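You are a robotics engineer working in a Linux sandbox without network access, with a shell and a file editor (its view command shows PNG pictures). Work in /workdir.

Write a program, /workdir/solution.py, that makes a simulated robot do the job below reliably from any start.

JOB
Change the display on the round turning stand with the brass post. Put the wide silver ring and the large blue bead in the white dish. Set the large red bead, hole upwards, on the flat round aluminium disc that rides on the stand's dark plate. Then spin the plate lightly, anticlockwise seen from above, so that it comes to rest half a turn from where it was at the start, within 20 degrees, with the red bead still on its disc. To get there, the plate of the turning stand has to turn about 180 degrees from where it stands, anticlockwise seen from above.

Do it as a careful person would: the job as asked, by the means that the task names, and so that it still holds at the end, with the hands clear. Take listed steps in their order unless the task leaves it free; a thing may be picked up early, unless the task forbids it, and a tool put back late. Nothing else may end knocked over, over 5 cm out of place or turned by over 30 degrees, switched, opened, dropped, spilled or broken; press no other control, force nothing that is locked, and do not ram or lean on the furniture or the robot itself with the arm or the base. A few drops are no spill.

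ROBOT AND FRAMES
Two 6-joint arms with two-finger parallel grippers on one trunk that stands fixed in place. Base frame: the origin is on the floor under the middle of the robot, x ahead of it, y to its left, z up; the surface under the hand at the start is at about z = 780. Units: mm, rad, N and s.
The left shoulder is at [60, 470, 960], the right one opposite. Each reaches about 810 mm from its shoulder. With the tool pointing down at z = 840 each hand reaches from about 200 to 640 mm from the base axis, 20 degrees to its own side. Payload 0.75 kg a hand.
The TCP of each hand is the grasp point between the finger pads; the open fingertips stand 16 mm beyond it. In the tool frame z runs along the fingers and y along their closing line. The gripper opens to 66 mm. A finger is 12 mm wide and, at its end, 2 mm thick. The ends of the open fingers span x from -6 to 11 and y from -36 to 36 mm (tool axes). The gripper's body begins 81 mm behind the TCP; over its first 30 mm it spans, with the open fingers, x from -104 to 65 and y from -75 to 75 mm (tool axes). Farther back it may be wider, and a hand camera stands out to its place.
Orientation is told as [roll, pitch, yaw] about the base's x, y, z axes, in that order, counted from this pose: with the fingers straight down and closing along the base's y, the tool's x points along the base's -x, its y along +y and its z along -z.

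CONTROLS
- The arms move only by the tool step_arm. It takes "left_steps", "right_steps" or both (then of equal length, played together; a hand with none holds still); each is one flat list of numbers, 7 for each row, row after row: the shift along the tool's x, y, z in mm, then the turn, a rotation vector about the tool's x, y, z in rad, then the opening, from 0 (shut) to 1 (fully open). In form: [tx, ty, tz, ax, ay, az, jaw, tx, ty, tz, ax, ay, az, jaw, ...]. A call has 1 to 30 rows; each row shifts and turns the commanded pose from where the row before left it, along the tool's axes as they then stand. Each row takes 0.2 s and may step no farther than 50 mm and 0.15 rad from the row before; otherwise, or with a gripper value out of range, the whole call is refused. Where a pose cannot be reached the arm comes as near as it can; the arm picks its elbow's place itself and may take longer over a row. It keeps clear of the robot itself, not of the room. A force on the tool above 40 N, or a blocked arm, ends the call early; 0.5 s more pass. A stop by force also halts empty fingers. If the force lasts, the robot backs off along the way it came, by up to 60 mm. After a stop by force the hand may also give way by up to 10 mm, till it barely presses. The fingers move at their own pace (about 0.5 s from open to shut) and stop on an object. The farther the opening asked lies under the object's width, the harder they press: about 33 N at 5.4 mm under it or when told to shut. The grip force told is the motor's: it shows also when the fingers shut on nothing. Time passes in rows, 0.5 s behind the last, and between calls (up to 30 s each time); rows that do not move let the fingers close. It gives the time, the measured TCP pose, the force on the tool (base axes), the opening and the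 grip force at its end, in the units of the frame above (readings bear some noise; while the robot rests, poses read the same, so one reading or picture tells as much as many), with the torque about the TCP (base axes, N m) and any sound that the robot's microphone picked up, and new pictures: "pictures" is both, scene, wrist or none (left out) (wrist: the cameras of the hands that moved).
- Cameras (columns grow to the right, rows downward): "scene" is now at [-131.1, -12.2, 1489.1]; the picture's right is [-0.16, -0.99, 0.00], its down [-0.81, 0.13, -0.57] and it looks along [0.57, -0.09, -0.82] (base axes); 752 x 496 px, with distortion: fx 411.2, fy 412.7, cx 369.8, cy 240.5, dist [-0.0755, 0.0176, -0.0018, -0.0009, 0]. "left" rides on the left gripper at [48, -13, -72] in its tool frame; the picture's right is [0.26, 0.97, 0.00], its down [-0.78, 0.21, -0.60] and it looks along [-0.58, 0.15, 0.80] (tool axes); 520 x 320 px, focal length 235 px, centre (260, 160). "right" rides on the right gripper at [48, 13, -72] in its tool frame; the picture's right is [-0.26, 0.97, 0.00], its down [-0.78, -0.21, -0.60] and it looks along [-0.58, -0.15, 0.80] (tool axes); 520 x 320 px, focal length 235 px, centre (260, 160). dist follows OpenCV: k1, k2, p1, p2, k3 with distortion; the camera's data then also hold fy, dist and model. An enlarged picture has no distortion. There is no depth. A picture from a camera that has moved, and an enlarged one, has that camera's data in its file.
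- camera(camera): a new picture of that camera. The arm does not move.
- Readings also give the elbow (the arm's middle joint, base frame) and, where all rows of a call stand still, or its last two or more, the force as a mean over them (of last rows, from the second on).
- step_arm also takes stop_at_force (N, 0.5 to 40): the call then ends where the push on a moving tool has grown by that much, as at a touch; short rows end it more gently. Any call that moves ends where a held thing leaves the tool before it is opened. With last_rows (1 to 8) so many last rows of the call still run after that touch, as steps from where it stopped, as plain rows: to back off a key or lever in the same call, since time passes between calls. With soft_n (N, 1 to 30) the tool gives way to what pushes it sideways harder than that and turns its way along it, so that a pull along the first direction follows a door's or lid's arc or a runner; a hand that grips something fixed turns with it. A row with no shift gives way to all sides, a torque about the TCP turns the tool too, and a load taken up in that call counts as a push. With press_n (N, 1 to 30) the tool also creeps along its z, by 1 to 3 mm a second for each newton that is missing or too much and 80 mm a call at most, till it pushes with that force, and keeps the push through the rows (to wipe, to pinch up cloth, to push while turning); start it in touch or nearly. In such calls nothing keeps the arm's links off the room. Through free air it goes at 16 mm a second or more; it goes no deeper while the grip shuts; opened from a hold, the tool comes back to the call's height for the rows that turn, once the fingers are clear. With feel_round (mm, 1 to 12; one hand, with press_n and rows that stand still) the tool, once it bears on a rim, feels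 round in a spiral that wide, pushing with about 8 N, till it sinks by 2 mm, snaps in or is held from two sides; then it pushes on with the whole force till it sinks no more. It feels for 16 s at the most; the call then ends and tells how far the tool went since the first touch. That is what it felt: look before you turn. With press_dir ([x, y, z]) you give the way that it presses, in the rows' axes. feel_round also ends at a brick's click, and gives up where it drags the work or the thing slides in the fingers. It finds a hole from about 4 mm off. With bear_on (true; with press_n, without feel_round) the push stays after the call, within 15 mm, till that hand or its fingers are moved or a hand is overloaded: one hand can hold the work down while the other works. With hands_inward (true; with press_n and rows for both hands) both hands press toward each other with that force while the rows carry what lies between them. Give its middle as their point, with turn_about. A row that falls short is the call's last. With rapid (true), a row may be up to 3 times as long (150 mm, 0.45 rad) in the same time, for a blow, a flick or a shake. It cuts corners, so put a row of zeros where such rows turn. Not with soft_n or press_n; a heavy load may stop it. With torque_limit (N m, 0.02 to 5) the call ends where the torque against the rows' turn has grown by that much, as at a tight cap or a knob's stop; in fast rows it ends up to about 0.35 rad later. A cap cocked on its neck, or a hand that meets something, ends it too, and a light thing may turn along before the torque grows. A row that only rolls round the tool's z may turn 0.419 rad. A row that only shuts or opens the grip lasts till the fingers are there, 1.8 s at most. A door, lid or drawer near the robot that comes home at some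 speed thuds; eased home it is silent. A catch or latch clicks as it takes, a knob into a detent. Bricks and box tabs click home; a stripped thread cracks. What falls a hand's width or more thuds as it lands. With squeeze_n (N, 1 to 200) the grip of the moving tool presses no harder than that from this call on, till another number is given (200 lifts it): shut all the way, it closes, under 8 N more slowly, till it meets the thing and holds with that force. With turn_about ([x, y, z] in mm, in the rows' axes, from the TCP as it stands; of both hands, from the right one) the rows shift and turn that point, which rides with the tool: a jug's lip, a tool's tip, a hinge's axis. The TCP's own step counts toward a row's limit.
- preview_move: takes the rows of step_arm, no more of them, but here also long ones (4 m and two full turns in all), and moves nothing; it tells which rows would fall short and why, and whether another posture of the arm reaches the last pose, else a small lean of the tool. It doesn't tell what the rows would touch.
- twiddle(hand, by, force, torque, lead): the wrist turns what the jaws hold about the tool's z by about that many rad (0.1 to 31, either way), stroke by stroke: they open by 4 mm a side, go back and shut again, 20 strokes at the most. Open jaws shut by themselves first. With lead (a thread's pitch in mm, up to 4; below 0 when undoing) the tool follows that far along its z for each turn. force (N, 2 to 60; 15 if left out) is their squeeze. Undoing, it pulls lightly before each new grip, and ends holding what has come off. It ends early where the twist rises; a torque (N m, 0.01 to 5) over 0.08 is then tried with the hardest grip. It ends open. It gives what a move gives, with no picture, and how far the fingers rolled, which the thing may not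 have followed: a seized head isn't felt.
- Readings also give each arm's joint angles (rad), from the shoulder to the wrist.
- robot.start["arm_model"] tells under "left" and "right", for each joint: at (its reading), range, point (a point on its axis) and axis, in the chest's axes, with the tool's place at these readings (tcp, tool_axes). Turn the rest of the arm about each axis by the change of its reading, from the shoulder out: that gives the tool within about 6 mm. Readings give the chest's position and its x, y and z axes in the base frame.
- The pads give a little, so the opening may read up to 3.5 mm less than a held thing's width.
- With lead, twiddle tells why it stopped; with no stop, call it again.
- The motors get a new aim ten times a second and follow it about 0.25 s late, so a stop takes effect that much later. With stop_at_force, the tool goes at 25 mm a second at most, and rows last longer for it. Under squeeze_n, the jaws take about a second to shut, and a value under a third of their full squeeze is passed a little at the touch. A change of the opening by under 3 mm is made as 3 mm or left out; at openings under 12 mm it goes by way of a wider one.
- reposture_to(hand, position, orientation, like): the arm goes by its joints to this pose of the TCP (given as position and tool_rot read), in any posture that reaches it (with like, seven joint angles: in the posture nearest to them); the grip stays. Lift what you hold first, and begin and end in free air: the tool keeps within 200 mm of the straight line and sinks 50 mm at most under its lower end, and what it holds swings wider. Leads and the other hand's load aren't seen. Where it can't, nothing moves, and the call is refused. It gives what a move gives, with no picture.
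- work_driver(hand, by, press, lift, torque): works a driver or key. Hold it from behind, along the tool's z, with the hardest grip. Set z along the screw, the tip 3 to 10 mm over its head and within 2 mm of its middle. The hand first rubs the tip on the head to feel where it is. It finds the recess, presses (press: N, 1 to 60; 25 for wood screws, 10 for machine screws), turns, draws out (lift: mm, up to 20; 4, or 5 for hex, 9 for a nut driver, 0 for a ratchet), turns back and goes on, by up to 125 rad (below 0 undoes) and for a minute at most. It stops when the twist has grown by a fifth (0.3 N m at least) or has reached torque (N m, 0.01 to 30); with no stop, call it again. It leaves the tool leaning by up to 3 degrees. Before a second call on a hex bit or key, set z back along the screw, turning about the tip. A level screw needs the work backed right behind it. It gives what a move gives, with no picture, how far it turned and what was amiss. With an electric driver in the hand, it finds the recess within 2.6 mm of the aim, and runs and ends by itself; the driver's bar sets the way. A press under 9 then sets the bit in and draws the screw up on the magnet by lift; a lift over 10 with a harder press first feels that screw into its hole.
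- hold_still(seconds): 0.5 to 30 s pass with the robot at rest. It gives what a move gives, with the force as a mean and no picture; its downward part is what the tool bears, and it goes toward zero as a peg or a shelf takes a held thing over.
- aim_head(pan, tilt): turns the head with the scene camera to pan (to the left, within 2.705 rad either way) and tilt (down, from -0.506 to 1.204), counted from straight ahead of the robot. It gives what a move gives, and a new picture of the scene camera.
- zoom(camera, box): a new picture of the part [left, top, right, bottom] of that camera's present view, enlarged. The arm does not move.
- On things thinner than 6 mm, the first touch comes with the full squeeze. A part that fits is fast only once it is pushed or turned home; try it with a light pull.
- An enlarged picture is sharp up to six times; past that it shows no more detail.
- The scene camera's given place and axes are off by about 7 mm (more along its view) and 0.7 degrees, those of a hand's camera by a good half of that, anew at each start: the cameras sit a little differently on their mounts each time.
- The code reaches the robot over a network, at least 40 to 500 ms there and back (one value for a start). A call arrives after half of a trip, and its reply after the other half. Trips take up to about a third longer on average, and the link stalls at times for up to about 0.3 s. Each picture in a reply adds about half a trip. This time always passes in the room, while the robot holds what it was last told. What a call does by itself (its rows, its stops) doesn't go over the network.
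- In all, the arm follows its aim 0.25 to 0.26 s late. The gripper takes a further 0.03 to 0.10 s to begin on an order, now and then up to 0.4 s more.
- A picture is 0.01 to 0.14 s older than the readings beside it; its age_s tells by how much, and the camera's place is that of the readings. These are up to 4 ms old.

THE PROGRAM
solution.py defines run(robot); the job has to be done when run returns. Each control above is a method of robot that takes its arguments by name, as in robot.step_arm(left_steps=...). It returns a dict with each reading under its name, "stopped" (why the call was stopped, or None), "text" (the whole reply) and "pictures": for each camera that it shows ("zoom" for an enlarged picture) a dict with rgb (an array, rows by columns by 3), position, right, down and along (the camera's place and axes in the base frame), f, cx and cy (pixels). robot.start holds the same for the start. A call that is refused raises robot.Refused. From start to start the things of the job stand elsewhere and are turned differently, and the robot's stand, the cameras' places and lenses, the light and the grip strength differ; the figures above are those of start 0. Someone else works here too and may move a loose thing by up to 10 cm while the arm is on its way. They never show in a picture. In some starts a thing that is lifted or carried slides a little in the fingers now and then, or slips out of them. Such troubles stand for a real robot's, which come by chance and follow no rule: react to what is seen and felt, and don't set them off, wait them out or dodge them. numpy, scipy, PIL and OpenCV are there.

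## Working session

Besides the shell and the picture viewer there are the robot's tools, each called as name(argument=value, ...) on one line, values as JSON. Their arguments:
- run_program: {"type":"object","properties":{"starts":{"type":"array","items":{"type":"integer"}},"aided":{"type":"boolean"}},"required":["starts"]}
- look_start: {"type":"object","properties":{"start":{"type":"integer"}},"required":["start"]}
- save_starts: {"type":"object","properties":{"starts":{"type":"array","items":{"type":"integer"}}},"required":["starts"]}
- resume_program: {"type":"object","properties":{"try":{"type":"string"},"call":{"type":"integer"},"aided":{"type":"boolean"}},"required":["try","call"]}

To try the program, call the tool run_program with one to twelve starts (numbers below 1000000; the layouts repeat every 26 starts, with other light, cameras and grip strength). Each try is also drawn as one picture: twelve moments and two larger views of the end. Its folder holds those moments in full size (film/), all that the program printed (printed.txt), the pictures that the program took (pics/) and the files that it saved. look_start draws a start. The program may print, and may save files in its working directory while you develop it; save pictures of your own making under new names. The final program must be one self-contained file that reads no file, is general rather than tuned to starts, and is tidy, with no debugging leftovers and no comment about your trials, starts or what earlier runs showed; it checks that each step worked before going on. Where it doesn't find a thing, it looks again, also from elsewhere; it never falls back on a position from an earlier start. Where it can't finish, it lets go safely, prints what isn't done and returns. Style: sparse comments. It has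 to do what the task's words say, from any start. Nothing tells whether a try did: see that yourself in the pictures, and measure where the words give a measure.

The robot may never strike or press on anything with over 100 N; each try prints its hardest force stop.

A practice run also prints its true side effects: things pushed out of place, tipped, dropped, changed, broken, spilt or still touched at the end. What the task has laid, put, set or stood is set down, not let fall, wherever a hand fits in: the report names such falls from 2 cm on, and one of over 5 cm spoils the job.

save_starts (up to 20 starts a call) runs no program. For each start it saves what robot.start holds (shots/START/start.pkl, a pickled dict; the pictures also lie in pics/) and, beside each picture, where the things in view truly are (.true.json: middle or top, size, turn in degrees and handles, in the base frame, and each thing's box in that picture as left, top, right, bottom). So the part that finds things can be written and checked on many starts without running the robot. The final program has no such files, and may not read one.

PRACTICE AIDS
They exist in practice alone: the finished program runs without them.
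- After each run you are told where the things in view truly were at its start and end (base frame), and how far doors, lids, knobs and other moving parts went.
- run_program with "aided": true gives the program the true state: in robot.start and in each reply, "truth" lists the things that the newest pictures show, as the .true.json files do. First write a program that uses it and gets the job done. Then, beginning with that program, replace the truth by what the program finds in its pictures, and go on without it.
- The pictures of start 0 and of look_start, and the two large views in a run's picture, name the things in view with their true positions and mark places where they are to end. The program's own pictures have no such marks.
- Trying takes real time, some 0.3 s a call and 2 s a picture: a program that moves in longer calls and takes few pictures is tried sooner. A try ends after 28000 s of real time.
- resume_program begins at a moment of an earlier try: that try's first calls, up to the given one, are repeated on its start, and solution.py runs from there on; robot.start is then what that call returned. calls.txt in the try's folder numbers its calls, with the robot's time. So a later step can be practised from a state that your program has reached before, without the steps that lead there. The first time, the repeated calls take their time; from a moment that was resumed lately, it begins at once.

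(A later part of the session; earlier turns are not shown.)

run_program(starts=[260,241,242,243,244,271,246,248,249])

```text
start 260: the program ran to its end; ended at 248 s after 225 calls; force stops 0; side effects: none; picture: runs/039_start260/film.png
truly, at the start (base frame, mm): wide silver ring middle [397.0, 33.0, 815.0], turned 145.0 degrees; trinket dish middle [385.0, 229.0, 792.0], turned -16.0 degrees; large blue ceramic bead middle [416.0, -17.0, 819.0], turned -19.0 degrees; large red ceramic bead middle [308.0, -96.0, 787.0], turned 121.0 degrees; aluminium pendant blank middle [321.0, 24.0, 813.0], turned 33.0 degrees; plate of the turning stand middle [360.0, 0.0, 813.0], turned to -0.0 degrees (shut 0.0, open 360.0); turning display stand middle [360.0, 0.0, 790.0], turned -90.0 degrees; silver flower link middle [559.0, -201.0, 789.0], turned -114.0 degrees; start key of the UV lamp middle [565.0, 125.0, 869.0], slid to -0.0 (shut 0.0, open 2.0); silver flower link middle [558.0, -215.0, 787.0], turned -48.0 degrees; silver flower link middle [572.0, -194.0, 788.0], turned -42.0 degrees; spool of rust brown waxed thread middle [610.0, -255.0, 805.0], turned -90.0 degrees; tray of the UV lamp middle [565.0, 165.0, 802.0], slid to 0.0 (shut 0.0, open 92.0); UV resin lamp middle [595.0, 165.0, 824.0], turned -90.0 degrees; mould of pink resin gel middle [505.0, 300.0, 788.0], turned -90.0 degrees; bead box middle [630.0, -300.0, 805.0], turned -90.0 degrees
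truly, at the end (base frame, mm): wide silver ring middle [398.0, 216.0, 791.0], turned -154.0 degrees; trinket dish middle [385.0, 229.0, 792.0], turned -16.0 degrees; large blue ceramic bead middle [373.0, 240.0, 795.0], turned -76.0 degrees; large red ceramic bead middle [396.0, -29.0, 822.0], turned -109.0 degrees; aluminium pendant blank middle [396.0, -27.0, 813.0], turned -154.0 degrees; plate of the turning stand middle [360.0, 0.0, 813.0], turned to 172.5 degrees (shut 0.0, open 360.0); mould of pink resin gel middle [505.0, 300.0, 788.0], turned -90.0 degrees; lever of the embossing press middle [577.0, 452.0, 1015.0], turned to -0.0 degrees (shut 0.0, open 76.0); ram of the press middle [575.0, 490.0, 927.0], slid to -0.0 (shut 0.0, open 40.0); brass bangle middle [330.0, -600.0, 784.0], turned -90.0 degrees; spool of purple and white waxed thread middle [611.0, -356.0, 805.0], turned -90.0 degrees; start key of the UV lamp middle [565.0, 125.0, 869.0], slid to -0.0 (shut 0.0, open 2.0); spool of rust brown waxed thread middle [610.0, -255.0, 805.0], turned -90.0 degrees; tray of the UV lamp middle [565.0, 165.0, 802.0], slid to 0.0 (shut 0.0, open 92.0); turning display stand middle [360.0, 0.0, 790.0], turned -90.0 degrees; UV resin lamp middle [595.0, 165.0, 824.0], turned -90.0 degrees
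truly, parts that move: plate of the turning stand turns from 0 (shut) to 360 (open) degrees: -0 at the start, -13.3 to 172.5 on the way, 172.5 at the end; start key of the UV lamp slides from 0 (shut) to 2 (open) mm: -0 at the start, -0 to -0 on the way, -0 at the end; tray of the UV lamp slides from 0 (shut) to 92 (open) mm: 0 at the start, 0 to 0 on the way, 0 at the end; lever of the embossing press turns from 0 (shut) to 76 (open) degrees: -0 at the start, -0 to -0 on the way, -0 at the end; ram of the press slides from 0 (shut) to 40 (open) mm: -0 at the start, -0 to -0 on the way, -0 at the end
Done; the plate turned 172 degrees.

start 241: the program ran to its end; ended at 285 s after 214 calls; force stops 0; side effects: none; picture: runs/039_start241/film.png
truly, at the start (base frame, mm): wide silver ring middle [409.0, -50.0, 815.0], turned 13.0 degrees; trinket dish middle [277.0, 130.0, 792.0], turned -54.0 degrees; large blue ceramic bead middle [360.0, -100.0, 819.0], turned 41.0 degrees; large red ceramic bead middle [262.0, -262.0, 787.0], turned -110.0 degrees; aluminium pendant blank middle [318.0, -50.0, 813.0], turned -90.0 degrees; plate of the turning stand middle [360.0, -50.0, 813.0], turned to -0.0 degrees (shut 0.0, open 360.0); turning display stand middle [360.0, -50.0, 790.0], turned -90.0 degrees; start key of the UV lamp middle [565.0, 75.0, 869.0], slid to -0.0 (shut 0.0, open 2.0); tray of the UV lamp middle [565.0, 115.0, 802.0], slid to 0.0 (shut 0.0, open 92.0); UV resin lamp middle [595.0, 115.0, 824.0], turned -90.0 degrees; mould of pink resin gel middle [505.0, 250.0, 788.0], turned -90.0 degrees; lever of the embossing press middle [577.0, 402.0, 1015.0], turned to -0.0 degrees (shut 0.0, open 76.0); silver flower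 link middle [559.0, -252.0, 789.0], turned -114.0 degrees; spool of rust brown waxed thread middle [610.0, -305.0, 805.0], turned -90.0 degrees; ram of the press middle [575.0, 440.0, 927.0], slid to -0.0 (shut 0.0, open 40.0); order card middle [695.0, -95.0, 784.0], turned -90.0 degrees
truly, at the end (base frame, mm): wide silver ring middle [278.0, 121.0, 791.0], turned -32.0 degrees; trinket dish middle [277.0, 130.0, 792.0], turned -54.0 degrees; large blue ceramic bead middle [292.0, 144.0, 795.0], turned 59.0 degrees; large red ceramic bead middle [401.0, -48.0, 822.0], turned 65.0 degrees; aluminium pendant blank middle [403.0, -48.0, 813.0], turned 93.0 degrees; plate of the turning stand middle [361.0, -50.0, 813.0], turned to 183.9 degrees (shut 0.0, open 360.0); mould of pink resin gel middle [505.0, 250.0, 788.0], turned -90.0 degrees; lever of the embossing press middle [577.0, 402.0, 1015.0], turned to -0.0 degrees (shut 0.0, open 76.0); ram of the press middle [575.0, 440.0, 927.0], slid to -0.0 (shut 0.0, open 40.0); silver flower link middle [558.0, -265.0, 787.0], turned -48.0 degrees; silver flower link middle [559.0, -252.0, 789.0], turned -114.0 degrees; turning display stand middle [361.0, -50.0, 790.0], turned -90.0 degrees; spool of rust brown waxed thread middle [610.0, -305.0, 805.0], turned -90.0 degrees; brass bangle middle [330.0, -650.0, 784.0], turned -90.0 degrees; spool of purple and white waxed thread middle [611.0, -406.0, 805.0], turned -90.0 degrees; bead box middle [630.0, -350.0, 805.0], turned -90.0 degrees
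truly, parts that move: plate of the turning stand turns from 0 (shut) to 360 (open) degrees: -0 at the start, -0.6 to 183.9 on the way, 183.9 at the end; start key of the UV lamp slides from 0 (shut) to 2 (open) mm: -0 at the start, -0 to -0 on the way, -0 at the end; tray of the UV lamp slides from 0 (shut) to 92 (open) mm: 0 at the start, 0 to 0 on the way, 0 at the end; lever of the embossing press turns from 0 (shut) to 76 (open) degrees: -0 at the start, -0 to -0 on the way, -0 at the end; ram of the press slides from 0 (shut) to 40 (open) mm: -0 at the start, -0 to -0 on the way, -0 at the end
Done; the plate turned 184 degrees.

start 242: the program ran to its end; ended at 374 s after 283 calls; force stops 0; side effects: none; picture: runs/039_start242/film.png
truly, at the start (base frame, mm): wide silver ring middle [388.0, -17.0, 815.0], turned -112.0 degrees; trinket dish middle [365.0, 125.0, 792.0], turned -1.0 degrees; large blue ceramic bead middle [385.0, -101.0, 819.0], turned 42.0 degrees; large red ceramic bead middle [365.0, -275.0, 787.0], turned -95.0 degrees; aluminium pendant blank middle [314.0, -37.0, 813.0], turned -47.0 degrees; plate of the turning stand middle [360.0, -50.0, 813.0], turned to -0.0 degrees (shut 0.0, open 360.0); turning display stand middle [360.0, -50.0, 790.0], turned -90.0 degrees; silver flower link middle [559.0, -252.0, 789.0], turned -114.0 degrees; silver flower link middle [558.0, -265.0, 787.0], turned -48.0 degrees; start key of the UV lamp middle [565.0, 75.0, 869.0], slid to -0.0 (shut 0.0, open 2.0); silver flower link middle [572.0, -244.0, 788.0], turned -42.0 degrees; spool of rust brown waxed thread middle [610.0, -305.0, 805.0], turned -90.0 degrees; tray of the UV lamp middle [565.0, 115.0, 802.0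], slid to 0.0 (shut 0.0, open 92.0); UV resin lamp middle [595.0, 115.0, 824.0], turned -90.0 degrees; bead box middle [630.0, -350.0, 805.0], turned -90.0 degrees; spool of black waxed thread middle [651.0, -328.0, 804.0], turned -90.0 degrees
truly, at the end (base frame, mm): wide silver ring middle [377.0, 111.0, 791.0], turned -70.0 degrees; trinket dish middle [365.0, 125.0, 792.0], turned -1.0 degrees; large blue ceramic bead middle [354.0, 137.0, 795.0], turned 18.0 degrees; large red ceramic bead middle [404.0, -65.0, 822.0], turned 44.0 degrees; aluminium pendant blank middle [406.0, -64.0, 813.0], turned 132.0 degrees; plate of the turning stand middle [360.0, -50.0, 813.0], turned to 178.0 degrees (shut 0.0, open 360.0); mould of pink resin gel middle [505.0, 250.0, 788.0], turned -90.0 degrees; lever of the embossing press middle [577.0, 402.0, 1015.0], turned to -0.0 degrees (shut 0.0, open 76.0); ram of the press middle [575.0, 440.0, 927.0], slid to -0.0 (shut 0.0, open 40.0); silver flower link middle [559.0, -252.0, 789.0], turned -114.0 degrees; turning display stand middle [360.0, -50.0, 790.0], turned -90.0 degrees; brass bangle middle [330.0, -650.0, 784.0], turned -90.0 degrees; spool of rust brown waxed thread middle [610.0, -305.0, 805.0], turned -90.0 degrees; spool of purple and white waxed thread middle [611.0, -406.0, 805.0], turned -90.0 degrees; bead box middle [630.0, -350.0, 805.0], turned -90.0 degrees; tray of the UV lamp middle [565.0, 115.0, 802.0], slid to 0.0 (shut 0.0, open 92.0)
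truly, parts that move: plate of the turning stand turns from 0 (shut) to 360 (open) degrees: -0 at the start, -13 to 178 on the way, 178 at the end; start key of the UV lamp slides from 0 (shut) to 2 (open) mm: -0 at the start, -0 to -0 on the way, -0 at the end; tray of the UV lamp slides from 0 (shut) to 92 (open) mm: 0 at the start, 0 to 0 on the way, 0 at the end; lever of the embossing press turns from 0 (shut) to 76 (open) degrees: -0 at the start, -0 to -0 on the way, -0 at the end; ram of the press slides from 0 (shut) to 40 (open) mm: -0 at the start, -0 to -0 on the way, -0 at the end
Done; the plate turned 178 degrees.

start 243: the program ran to its end; ended at 249 s after 232 calls; force stops 0; side effects: none; picture: runs/039_start243/film.png
truly, at the start (base frame, mm): wide silver ring middle [363.0, 29.0, 815.0], turned 71.0 degrees; trinket dish middle [386.0, 172.0, 792.0], turned 94.0 degrees; large blue ceramic bead middle [377.0, -56.0, 819.0], turned 44.0 degrees; large red ceramic bead middle [254.0, -192.0, 787.0], turned -72.0 degrees; aluminium pendant blank middle [315.0, 23.0, 813.0], turned 83.0 degrees; plate of the turning stand middle [360.0, 0.0, 813.0], turned to 0.0 degrees (shut 0.0, open 360.0); turning display stand middle [360.0, 0.0, 790.0], turned -90.0 degrees; start key of the UV lamp middle [565.0, 125.0, 869.0], slid to -0.0 (shut 0.0, open 2.0); tray of the UV lamp middle [565.0, 165.0, 802.0], slid to 0.0 (shut 0.0, open 92.0); mould of pink resin gel middle [505.0, 300.0, 788.0], turned -90.0 degrees; UV resin lamp middle [595.0, 165.0, 824.0], turned -90.0 degrees; silver flower link middle [559.0, -202.0, 789.0], turned -114.0 degrees; silver flower link middle [558.0, -215.0, 787.0], turned -48.0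 degrees; spool of rust brown waxed thread middle [610.0, -255.0, 805.0], turned -90.0 degrees; spool of purple and white waxed thread middle [611.0, -356.0, 805.0], turned -90.0 degrees; bead box middle [630.0, -300.0, 805.0], turned -90.0 degrees
truly, at the end (base frame, mm): wide silver ring middle [396.0, 160.0, 791.0], turned 140.0 degrees; trinket dish middle [386.0, 171.0, 792.0], turned 94.0 degrees; large blue ceramic bead middle [374.0, 182.0, 795.0], turned 58.0 degrees; large red ceramic bead middle [406.0, -25.0, 822.0], turned 17.0 degrees; aluminium pendant blank middle [406.0, -23.0, 813.0], turned -95.0 degrees; plate of the turning stand middle [361.0, -2.0, 813.0], turned to 181.1 degrees (shut 0.0, open 360.0); mould of pink resin gel middle [505.0, 300.0, 788.0], turned -90.0 degrees; pink thread end middle [501.0, -237.0, 784.0]; lever of the embossing press middle [577.0, 452.0, 1015.0], turned to -0.0 degrees (shut 0.0, open 76.0); brass bangle middle [330.0, -600.0, 784.0], turned -90.0 degrees; ram of the press middle [575.0, 490.0, 927.0], slid to -0.0 (shut 0.0, open 40.0); spool of purple and white waxed thread middle [611.0, -356.0, 805.0], turned -90.0 degrees; start key of the UV lamp middle [565.0, 125.0, 869.0], slid to -0.0 (shut 0.0, open 2.0); tray of the UV lamp middle [565.0, 165.0, 802.0], slid to 0.0 (shut 0.0, open 92.0); spool of rust brown waxed thread middle [610.0, -255.0, 805.0], turned -90.0 degrees; UV resin lamp middle [595.0, 165.0, 824.0], turned -90.0 degrees
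truly, parts that move: plate of the turning stand turns from 0 (shut) to 360 (open) degrees: 0 at the start, -2.2 to 181.1 on the way, 181.1 at the end; start key of the UV lamp slides from 0 (shut) to 2 (open) mm: -0 at the start, -0 to -0 on the way, -0 at the end; tray of the UV lamp slides from 0 (shut) to 92 (open) mm: 0 at the start, 0 to 0 on the way, 0 at the end; lever of the embossing press turns from 0 (shut) to 76 (open) degrees: -0 at the start, -0 to -0 on the way, -0 at the end; ram of the press slides from 0 (shut) to 40 (open) mm: -0 at the start, -0 to -0 on the way, -0 at the end
Done; the plate turned 181 degrees.

start 244: the program ran to its end; ended at 202 s after 174 calls; force stops 0; side effects: none; picture: runs/039_start244/film.png
truly, at the start (base frame, mm): wide silver ring middle [391.0, -6.0, 815.0], turned -128.0 degrees; trinket dish middle [273.0, 129.0, 792.0], turned 164.0 degrees; large blue ceramic bead middle [392.0, -84.0, 819.0], turned 0.0 degrees; large red ceramic bead middle [332.0, -169.0, 787.0], turned -69.0 degrees; aluminium pendant blank middle [328.0, -19.0, 813.0], turned -42.0 degrees; plate of the turning stand middle [360.0, -50.0, 813.0], turned to -0.0 degrees (shut 0.0, open 360.0); turning display stand middle [360.0, -50.0, 790.0], turned -90.0 degrees; start key of the UV lamp middle [565.0, 75.0, 869.0], slid to -0.0 (shut 0.0, open 2.0); silver flower link middle [559.0, -252.0, 789.0], turned -114.0 degrees; tray of the UV lamp middle [565.0, 115.0, 802.0], slid to 0.0 (shut 0.0, open 92.0); silver flower link middle [558.0, -265.0, 787.0], turned -48.0 degrees; UV resin lamp middle [595.0, 115.0, 824.0], turned -90.0 degrees; mould of pink resin gel middle [505.0, 250.0, 788.0],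 turned -90.0 degrees; spool of rust brown waxed thread middle [610.0, -305.0, 805.0], turned -90.0 degrees
truly, at the end (base frame, mm): wide silver ring middle [285.0, 116.0, 791.0], turned -102.0 degrees; trinket dish middle [273.0, 128.0, 792.0], turned 165.0 degrees; large blue ceramic bead middle [275.0, 147.0, 795.0], turned 3.0 degrees; large red ceramic bead middle [388.0, -84.0, 822.0], turned 68.0 degrees; aluminium pendant blank middle [390.0, -83.0, 813.0], turned 132.0 degrees; plate of the turning stand middle [361.0, -49.0, 813.0], turned to 174.2 degrees (shut 0.0, open 360.0); lever of the embossing press middle [577.0, 402.0, 1015.0], turned to -0.0 degrees (shut 0.0, open 76.0); mould of pink resin gel middle [505.0, 250.0, 788.0], turned -90.0 degrees; ram of the press middle [575.0, 440.0, 927.0], slid to -0.0 (shut 0.0, open 40.0); silver flower link middle [558.0, -265.0, 787.0], turned -48.0 degrees; silver flower link middle [559.0, -252.0, 789.0], turned -114.0 degrees; turning display stand middle [361.0, -49.0, 790.0], turned -90.0 degrees; spool of rust brown waxed thread middle [610.0, -305.0, 805.0], turned -90.0 degrees; spool of purple and white waxed thread middle [611.0, -406.0, 805.0], turned -90.0 degrees; brass bangle middle [330.0, -650.0, 784.0], turned -90.0 degrees; bead box middle [630.0, -350.0, 805.0], turned -90.0 degrees
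truly, parts that move: plate of the turning stand turns from 0 (shut) to 360 (open) degrees: -0 at the start, -6.7 to 174.2 on the way, 174.2 at the end; start key of the UV lamp slides from 0 (shut) to 2 (open) mm: -0 at the start, -0 to -0 on the way, -0 at the end; tray of the UV lamp slides from 0 (shut) to 92 (open) mm: 0 at the start, 0 to 0 on the way, 0 at the end; lever of the embossing press turns from 0 (shut) to 76 (open) degrees: -0 at the start, -0 to -0 on the way, -0 at the end; ram of the press slides from 0 (shut) to 40 (open) mm: -0 at the start, -0 to -0 on the way, -0 at the end
Done; the plate turned 174 degrees.

start 271: the program ran to its end; ended at 273 s after 208 calls; force stops 0; side effects: none; picture: runs/039_start271/film.png
truly, at the start (base frame, mm): wide silver ring middle [460.0, 10.0, 815.0], turned 6.0 degrees; trinket dish middle [378.0, 221.0, 792.0], turned -41.0 degrees; large blue ceramic bead middle [402.0, 63.0, 819.0], turned -141.0 degrees; large red ceramic bead middle [355.0, -95.0, 787.0], turned 122.0 degrees; aluminium pendant blank middle [376.0, 1.0, 813.0], turned 131.0 degrees; plate of the turning stand middle [410.0, 0.0, 813.0], turned to -0.0 degrees (shut 0.0, open 360.0); turning display stand middle [410.0, 0.0, 790.0], turned -90.0 degrees; start key of the UV lamp middle [615.0, 125.0, 869.0], slid to -0.0 (shut 0.0, open 2.0); tray of the UV lamp middle [615.0, 165.0, 802.0], slid to 0.0 (shut 0.0, open 92.0); mould of pink resin gel middle [555.0, 300.0, 788.0], turned -90.0 degrees; UV resin lamp middle [645.0, 165.0, 824.0], turned -90.0 degrees; lever of the embossing press middle [627.0, 452.0, 1015.0], turned to -0.0 degrees (shut 0.0, open 76.0)
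truly, at the end (base frame, mm): wide silver ring middle [388.0, 209.0, 791.0], turned 70.0 degrees; trinket dish middle [379.0, 221.0, 792.0], turned -41.0 degrees; large blue ceramic bead middle [367.0, 233.0, 795.0], turned -129.0 degrees; large red ceramic bead middle [443.0, 0.0, 822.0], turned -85.0 degrees; aluminium pendant blank middle [444.0, 2.0, 813.0], turned -42.0 degrees; plate of the turning stand middle [410.0, 0.0, 813.0], turned to 185.8 degrees (shut 0.0, open 360.0); mould of pink resin gel middle [555.0, 300.0, 788.0], turned -90.0 degrees; brass bangle middle [380.0, -600.0, 784.0], turned -90.0 degrees; lever of the embossing press middle [627.0, 452.0, 1015.0], turned to -0.0 degrees (shut 0.0, open 76.0); ram of the press middle [625.0, 490.0, 927.0], slid to -0.0 (shut 0.0, open 40.0); turning display stand middle [410.0, 0.0, 790.0], turned -90.0 degrees; start key of the UV lamp middle [615.0, 125.0, 869.0], slid to -0.0 (shut 0.0, open 2.0); tray of the UV lamp middle [615.0, 165.0, 802.0], slid to 0.0 (shut 0.0, open 92.0); spool of purple and white waxed thread middle [661.0, -356.0, 805.0], turned -90.0 degrees; UV resin lamp middle [645.0, 165.0, 824.0], turned -90.0 degrees; spool of rust brown waxed thread middle [660.0, -255.0, 805.0], turned -90.0 degrees
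truly, parts that move: plate of the turning stand turns from 0 (shut) to 360 (open) degrees: -0 at the start, -6.3 to 185.8 on the way, 185.8 at the end; start key of the UV lamp slides from 0 (shut) to 2 (open) mm: -0 at the start, -0 to -0 on the way, -0 at the end; tray of the UV lamp slides from 0 (shut) to 92 (open) mm: 0 at the start, 0 to 0 on the way, 0 at the end; lever of the embossing press turns from 0 (shut) to 76 (open) degrees: -0 at the start, -0 to -0 on the way, -0 at the end; ram of the press slides from 0 (shut) to 40 (open) mm: -0 at the start, -0 to -0 on the way, -0 at the end
Done; the plate turned 186 degrees.

start 246: the program ran to its end; ended at 292 s after 232 calls; force stops 0; side effects: none; picture: runs/039_start246/film.png
truly, at the start (base frame, mm): wide silver ring middle [355.0, -3.0, 815.0], turned 27.0 degrees; trinket dish middle [441.0, 106.0, 792.0], turned -18.0 degrees; large blue ceramic bead middle [394.0, -96.0, 819.0], turned -128.0 degrees; large red ceramic bead middle [232.0, -130.0, 787.0], turned 138.0 degrees; aluminium pendant blank middle [324.0, -64.0, 813.0], turned -55.0 degrees; plate of the turning stand middle [360.0, -50.0, 813.0], turned to 0.0 degrees (shut 0.0, open 360.0); turning display stand middle [360.0, -50.0, 790.0], turned -90.0 degrees; start key of the UV lamp middle [565.0, 75.0, 869.0], slid to -0.0 (shut 0.0, open 2.0); tray of the UV lamp middle [565.0, 115.0, 802.0], slid to 0.0 (shut 0.0, open 92.0); UV resin lamp middle [595.0, 115.0, 824.0], turned -90.0 degrees; mould of pink resin gel middle [505.0, 250.0, 788.0], turned -90.0 degrees; lever of the embossing press middle [577.0, 402.0, 1015.0], turned to -0.0 degrees (shut 0.0, open 76.0); ram of the press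 middle [575.0, 440.0, 927.0], slid to -0.0 (shut 0.0, open 40.0); order card middle [695.0, -95.0, 784.0], turned -90.0 degrees
truly, at the end (base frame, mm): wide silver ring middle [431.0, 115.0, 791.0], turned 54.0 degrees; trinket dish middle [441.0, 106.0, 792.0], turned -18.0 degrees; large blue ceramic bead middle [456.0, 90.0, 795.0], turned -89.0 degrees; large red ceramic bead middle [393.0, -35.0, 822.0], turned -175.0 degrees; aluminium pendant blank middle [395.0, -31.0, 813.0], turned 131.0 degrees; plate of the turning stand middle [361.0, -49.0, 813.0], turned to 186.3 degrees (shut 0.0, open 360.0); lever of the embossing press middle [577.0, 402.0, 1015.0], turned to -0.0 degrees (shut 0.0, open 76.0); mould of pink resin gel middle [505.0, 250.0, 788.0], turned -90.0 degrees; ram of the press middle [575.0, 440.0, 927.0], slid to -0.0 (shut 0.0, open 40.0); turning display stand middle [361.0, -49.0, 790.0], turned -90.0 degrees; brass bangle middle [330.0, -650.0, 784.0], turned -90.0 degrees; spool of rust brown waxed thread middle [610.0, -305.0, 805.0], turned -90.0 degrees; spool of purple and white waxed thread middle [611.0, -406.0, 805.0], turned -90.0 degrees; bead box middle [630.0, -350.0, 805.0], turned -90.0 degrees; tray of the UV lamp middle [565.0, 115.0, 802.0], slid to 0.0 (shut 0.0, open 92.0); start key of the UV lamp middle [565.0, 75.0, 869.0], slid to -0.0 (shut 0.0, open 2.0)
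truly, parts that move: plate of the turning stand turns from 0 (shut) to 360 (open) degrees: 0 at the start, -3.9 to 186.3 on the way, 186.3 at the end; start key of the UV lamp slides from 0 (shut) to 2 (open) mm: -0 at the start, -0 to -0 on the way, -0 at the end; tray of the UV lamp slides from 0 (shut) to 92 (open) mm: 0 at the start, 0 to 0 on the way, 0 at the end; lever of the embossing press turns from 0 (shut) to 76 (open) degrees: -0 at the start, -0 to -0 on the way, -0 at the end; ram of the press slides from 0 (shut) to 40 (open) mm: -0 at the start, -0 to -0 on the way, -0 at the end
Done; the plate turned 186 degrees.

start 248: the program ran to its end; ended at 325 s after 243 calls; force stops 0; side effects: none; picture: runs/039_start248/film.png
truly, at the start (base frame, mm): wide silver ring middle [409.0, 38.0, 815.0], turned -150.0 degrees; trinket dish middle [458.0, 164.0, 792.0], turned 16.0 degrees; large red ceramic bead middle [392.0, -142.0, 787.0], turned 49.0 degrees; aluminium pendant blank middle [356.0, 6.0, 813.0], turned -93.0 degrees; plate of the turning stand middle [410.0, 0.0, 813.0], turned to 0.0 degrees (shut 0.0, open 360.0); turning display stand middle [410.0, 0.0, 790.0], turned -90.0 degrees; start key of the UV lamp middle [615.0, 125.0, 869.0], slid to -0.0 (shut 0.0, open 2.0); tray of the UV lamp middle [615.0, 165.0, 802.0], slid to 0.0 (shut 0.0, open 92.0); silver flower link middle [609.0, -202.0, 789.0], turned -114.0 degrees; mould of pink resin gel middle [555.0, 300.0, 788.0], turned -90.0 degrees; UV resin lamp middle [645.0, 165.0, 824.0], turned -90.0 degrees; spool of rust brown waxed thread middle [660.0, -255.0, 805.0], turned -90.0 degrees; bead box middle [680.0, -300.0, 805.0], turned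 -90.0 degrees; blue tape measure middle [717.0, -204.0, 793.0], its own corners [[722.0, -205.0, 787.0], [728.0, -194.0, 787.0], [728.0, -193.0, 800.0], [722.0, -205.0, 800.0]], 14% lying open; spool of black waxed thread middle [701.0, -278.0, 804.0], turned -90.0 degrees; spool of purple and white waxed thread middle [661.0, -356.0, 805.0], turned -90.0 degrees
truly, at the end (base frame, mm): wide silver ring middle [469.0, 152.0, 791.0], turned -125.0 degrees; trinket dish middle [458.0, 163.0, 792.0], turned 15.0 degrees; large blue ceramic bead middle [445.0, 175.0, 795.0], turned 9.0 degrees; large red ceramic bead middle [463.0, -10.0, 822.0], turned -159.0 degrees; aluminium pendant blank middle [463.0, -8.0, 813.0], turned 85.0 degrees; plate of the turning stand middle [410.0, 0.0, 813.0], turned to 177.0 degrees (shut 0.0, open 360.0); mould of pink resin gel middle [555.0, 300.0, 788.0], turned -90.0 degrees; brass bangle middle [380.0, -600.0, 784.0], turned -90.0 degrees; lever of the embossing press middle [627.0, 452.0, 1015.0], turned to -0.0 degrees (shut 0.0, open 76.0); ram of the press middle [625.0, 490.0, 927.0], slid to -0.0 (shut 0.0, open 40.0); start key of the UV lamp middle [615.0, 125.0, 869.0], slid to -0.0 (shut 0.0, open 2.0); tray of the UV lamp middle [615.0, 165.0, 802.0], slid to 0.0 (shut 0.0, open 92.0); turning display stand middle [410.0, 0.0, 790.0], turned -90.0 degrees; spool of purple and white waxed thread middle [661.0, -356.0, 805.0], turned -90.0 degrees; UV resin lamp middle [645.0, 165.0, 824.0], turned -90.0 degrees; spool of rust brown waxed thread middle [660.0, -255.0, 805.0], turned -90.0 degrees
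truly, parts that move: plate of the turning stand turns from 0 (shut) to 360 (open) degrees: 0 at the start, -6.8 to 177 on the way, 177 at the end; start key of the UV lamp slides from 0 (shut) to 2 (open) mm: -0 at the start, -0 to -0 on the way, -0 at the end; tray of the UV lamp slides from 0 (shut) to 92 (open) mm: 0 at the start, 0 to 0 on the way, 0 at the end; lever of the embossing press turns from 0 (shut) to 76 (open) degrees: -0 at the start, -0 to -0 on the way, -0 at the end; ram of the press slides from 0 (shut) to 40 (open) mm: -0 at the start, -0 to -0 on the way, -0 at the end
Done; the plate turned 177 degrees.

start 249: the program ran to its end; ended at 337 s after 250 calls; force stops 0; side effects: none; picture: runs/039_start249/film.png
truly, at the start (base frame, mm): wide silver ring middle [414.0, 8.0, 815.0], turned 92.0 degrees; trinket dish middle [324.0, 143.0, 792.0], turned -8.0 degrees; large blue ceramic bead middle [369.0, -24.0, 819.0], turned -15.0 degrees; large red ceramic bead middle [285.0, -182.0, 787.0], turned 26.0 degrees; aluminium pendant blank middle [325.0, -15.0, 813.0], turned -62.0 degrees; plate of the turning stand middle [360.0, 0.0, 813.0], turned to -0.0 degrees (shut 0.0, open 360.0); turning display stand middle [360.0, 0.0, 790.0], turned -90.0 degrees; start key of the UV lamp middle [565.0, 125.0, 869.0], slid to -0.0 (shut 0.0, open 2.0); silver flower link middle [559.0, -202.0, 789.0], turned -114.0 degrees; tray of the UV lamp middle [565.0, 165.0, 802.0], slid to 0.0 (shut 0.0, open 92.0); UV resin lamp middle [595.0, 165.0, 824.0], turned -90.0 degrees; mould of pink resin gel middle [505.0, 300.0, 788.0], turned -90.0 degrees; spool of rust brown waxed thread middle [610.0, -255.0, 805.0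], turned -90.0 degrees
truly, at the end (base frame, mm): wide silver ring middle [334.0, 130.0, 791.0], turned 149.0 degrees; trinket dish middle [324.0, 143.0, 792.0], turned -8.0 degrees; large blue ceramic bead middle [314.0, 152.0, 795.0], turned 36.0 degrees; large red ceramic bead middle [395.0, 7.0, 822.0], turned 169.0 degrees; aluminium pendant blank middle [396.0, 8.0, 813.0], turned 110.0 degrees; plate of the turning stand middle [359.0, -1.0, 813.0], turned to 171.1 degrees (shut 0.0, open 360.0); mould of pink resin gel middle [505.0, 300.0, 788.0], turned -90.0 degrees; lever of the embossing press middle [577.0, 452.0, 1015.0], turned to -0.0 degrees (shut 0.0, open 76.0); brass bangle middle [330.0, -600.0, 784.0], turned -90.0 degrees; ram of the press middle [575.0, 490.0, 927.0], slid to -0.0 (shut 0.0, open 40.0); silver flower link middle [559.0, -202.0, 789.0], turned -114.0 degrees; start key of the UV lamp middle [565.0, 125.0, 869.0], slid to -0.0 (shut 0.0, open 2.0); tray of the UV lamp middle [565.0, 165.0, 802.0], slid to 0.0 (shut 0.0, open 92.0); spool of purple and white waxed thread middle [611.0, -356.0, 805.0], turned -90.0 degrees; silver flower link middle [572.0, -194.0, 788.0], turned -42.0 degrees; spool of rust brown waxed thread middle [610.0, -255.0, 805.0], turned -90.0 degrees
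truly, parts that move: plate of the turning stand turns from 0 (shut) to 360 (open) degrees: -0 at the start, -9.6 to 171.1 on the way, 171.1 at the end; start key of the UV lamp slides from 0 (shut) to 2 (open) mm: -0 at the start, -0 to -0 on the way, -0 at the end; tray of the UV lamp slides from 0 (shut) to 92 (open) mm: 0 at the start, 0 to 0 on the way, 0 at the end; lever of the embossing press turns from 0 (shut) to 76 (open) degrees: -0 at the start, -0 to -0 on the way, -0 at the end; ram of the press slides from 0 (shut) to 40 (open) mm: -0 at the start, -0 to -0 on the way, -0 at the end
Done; the plate turned 172 degrees.
```

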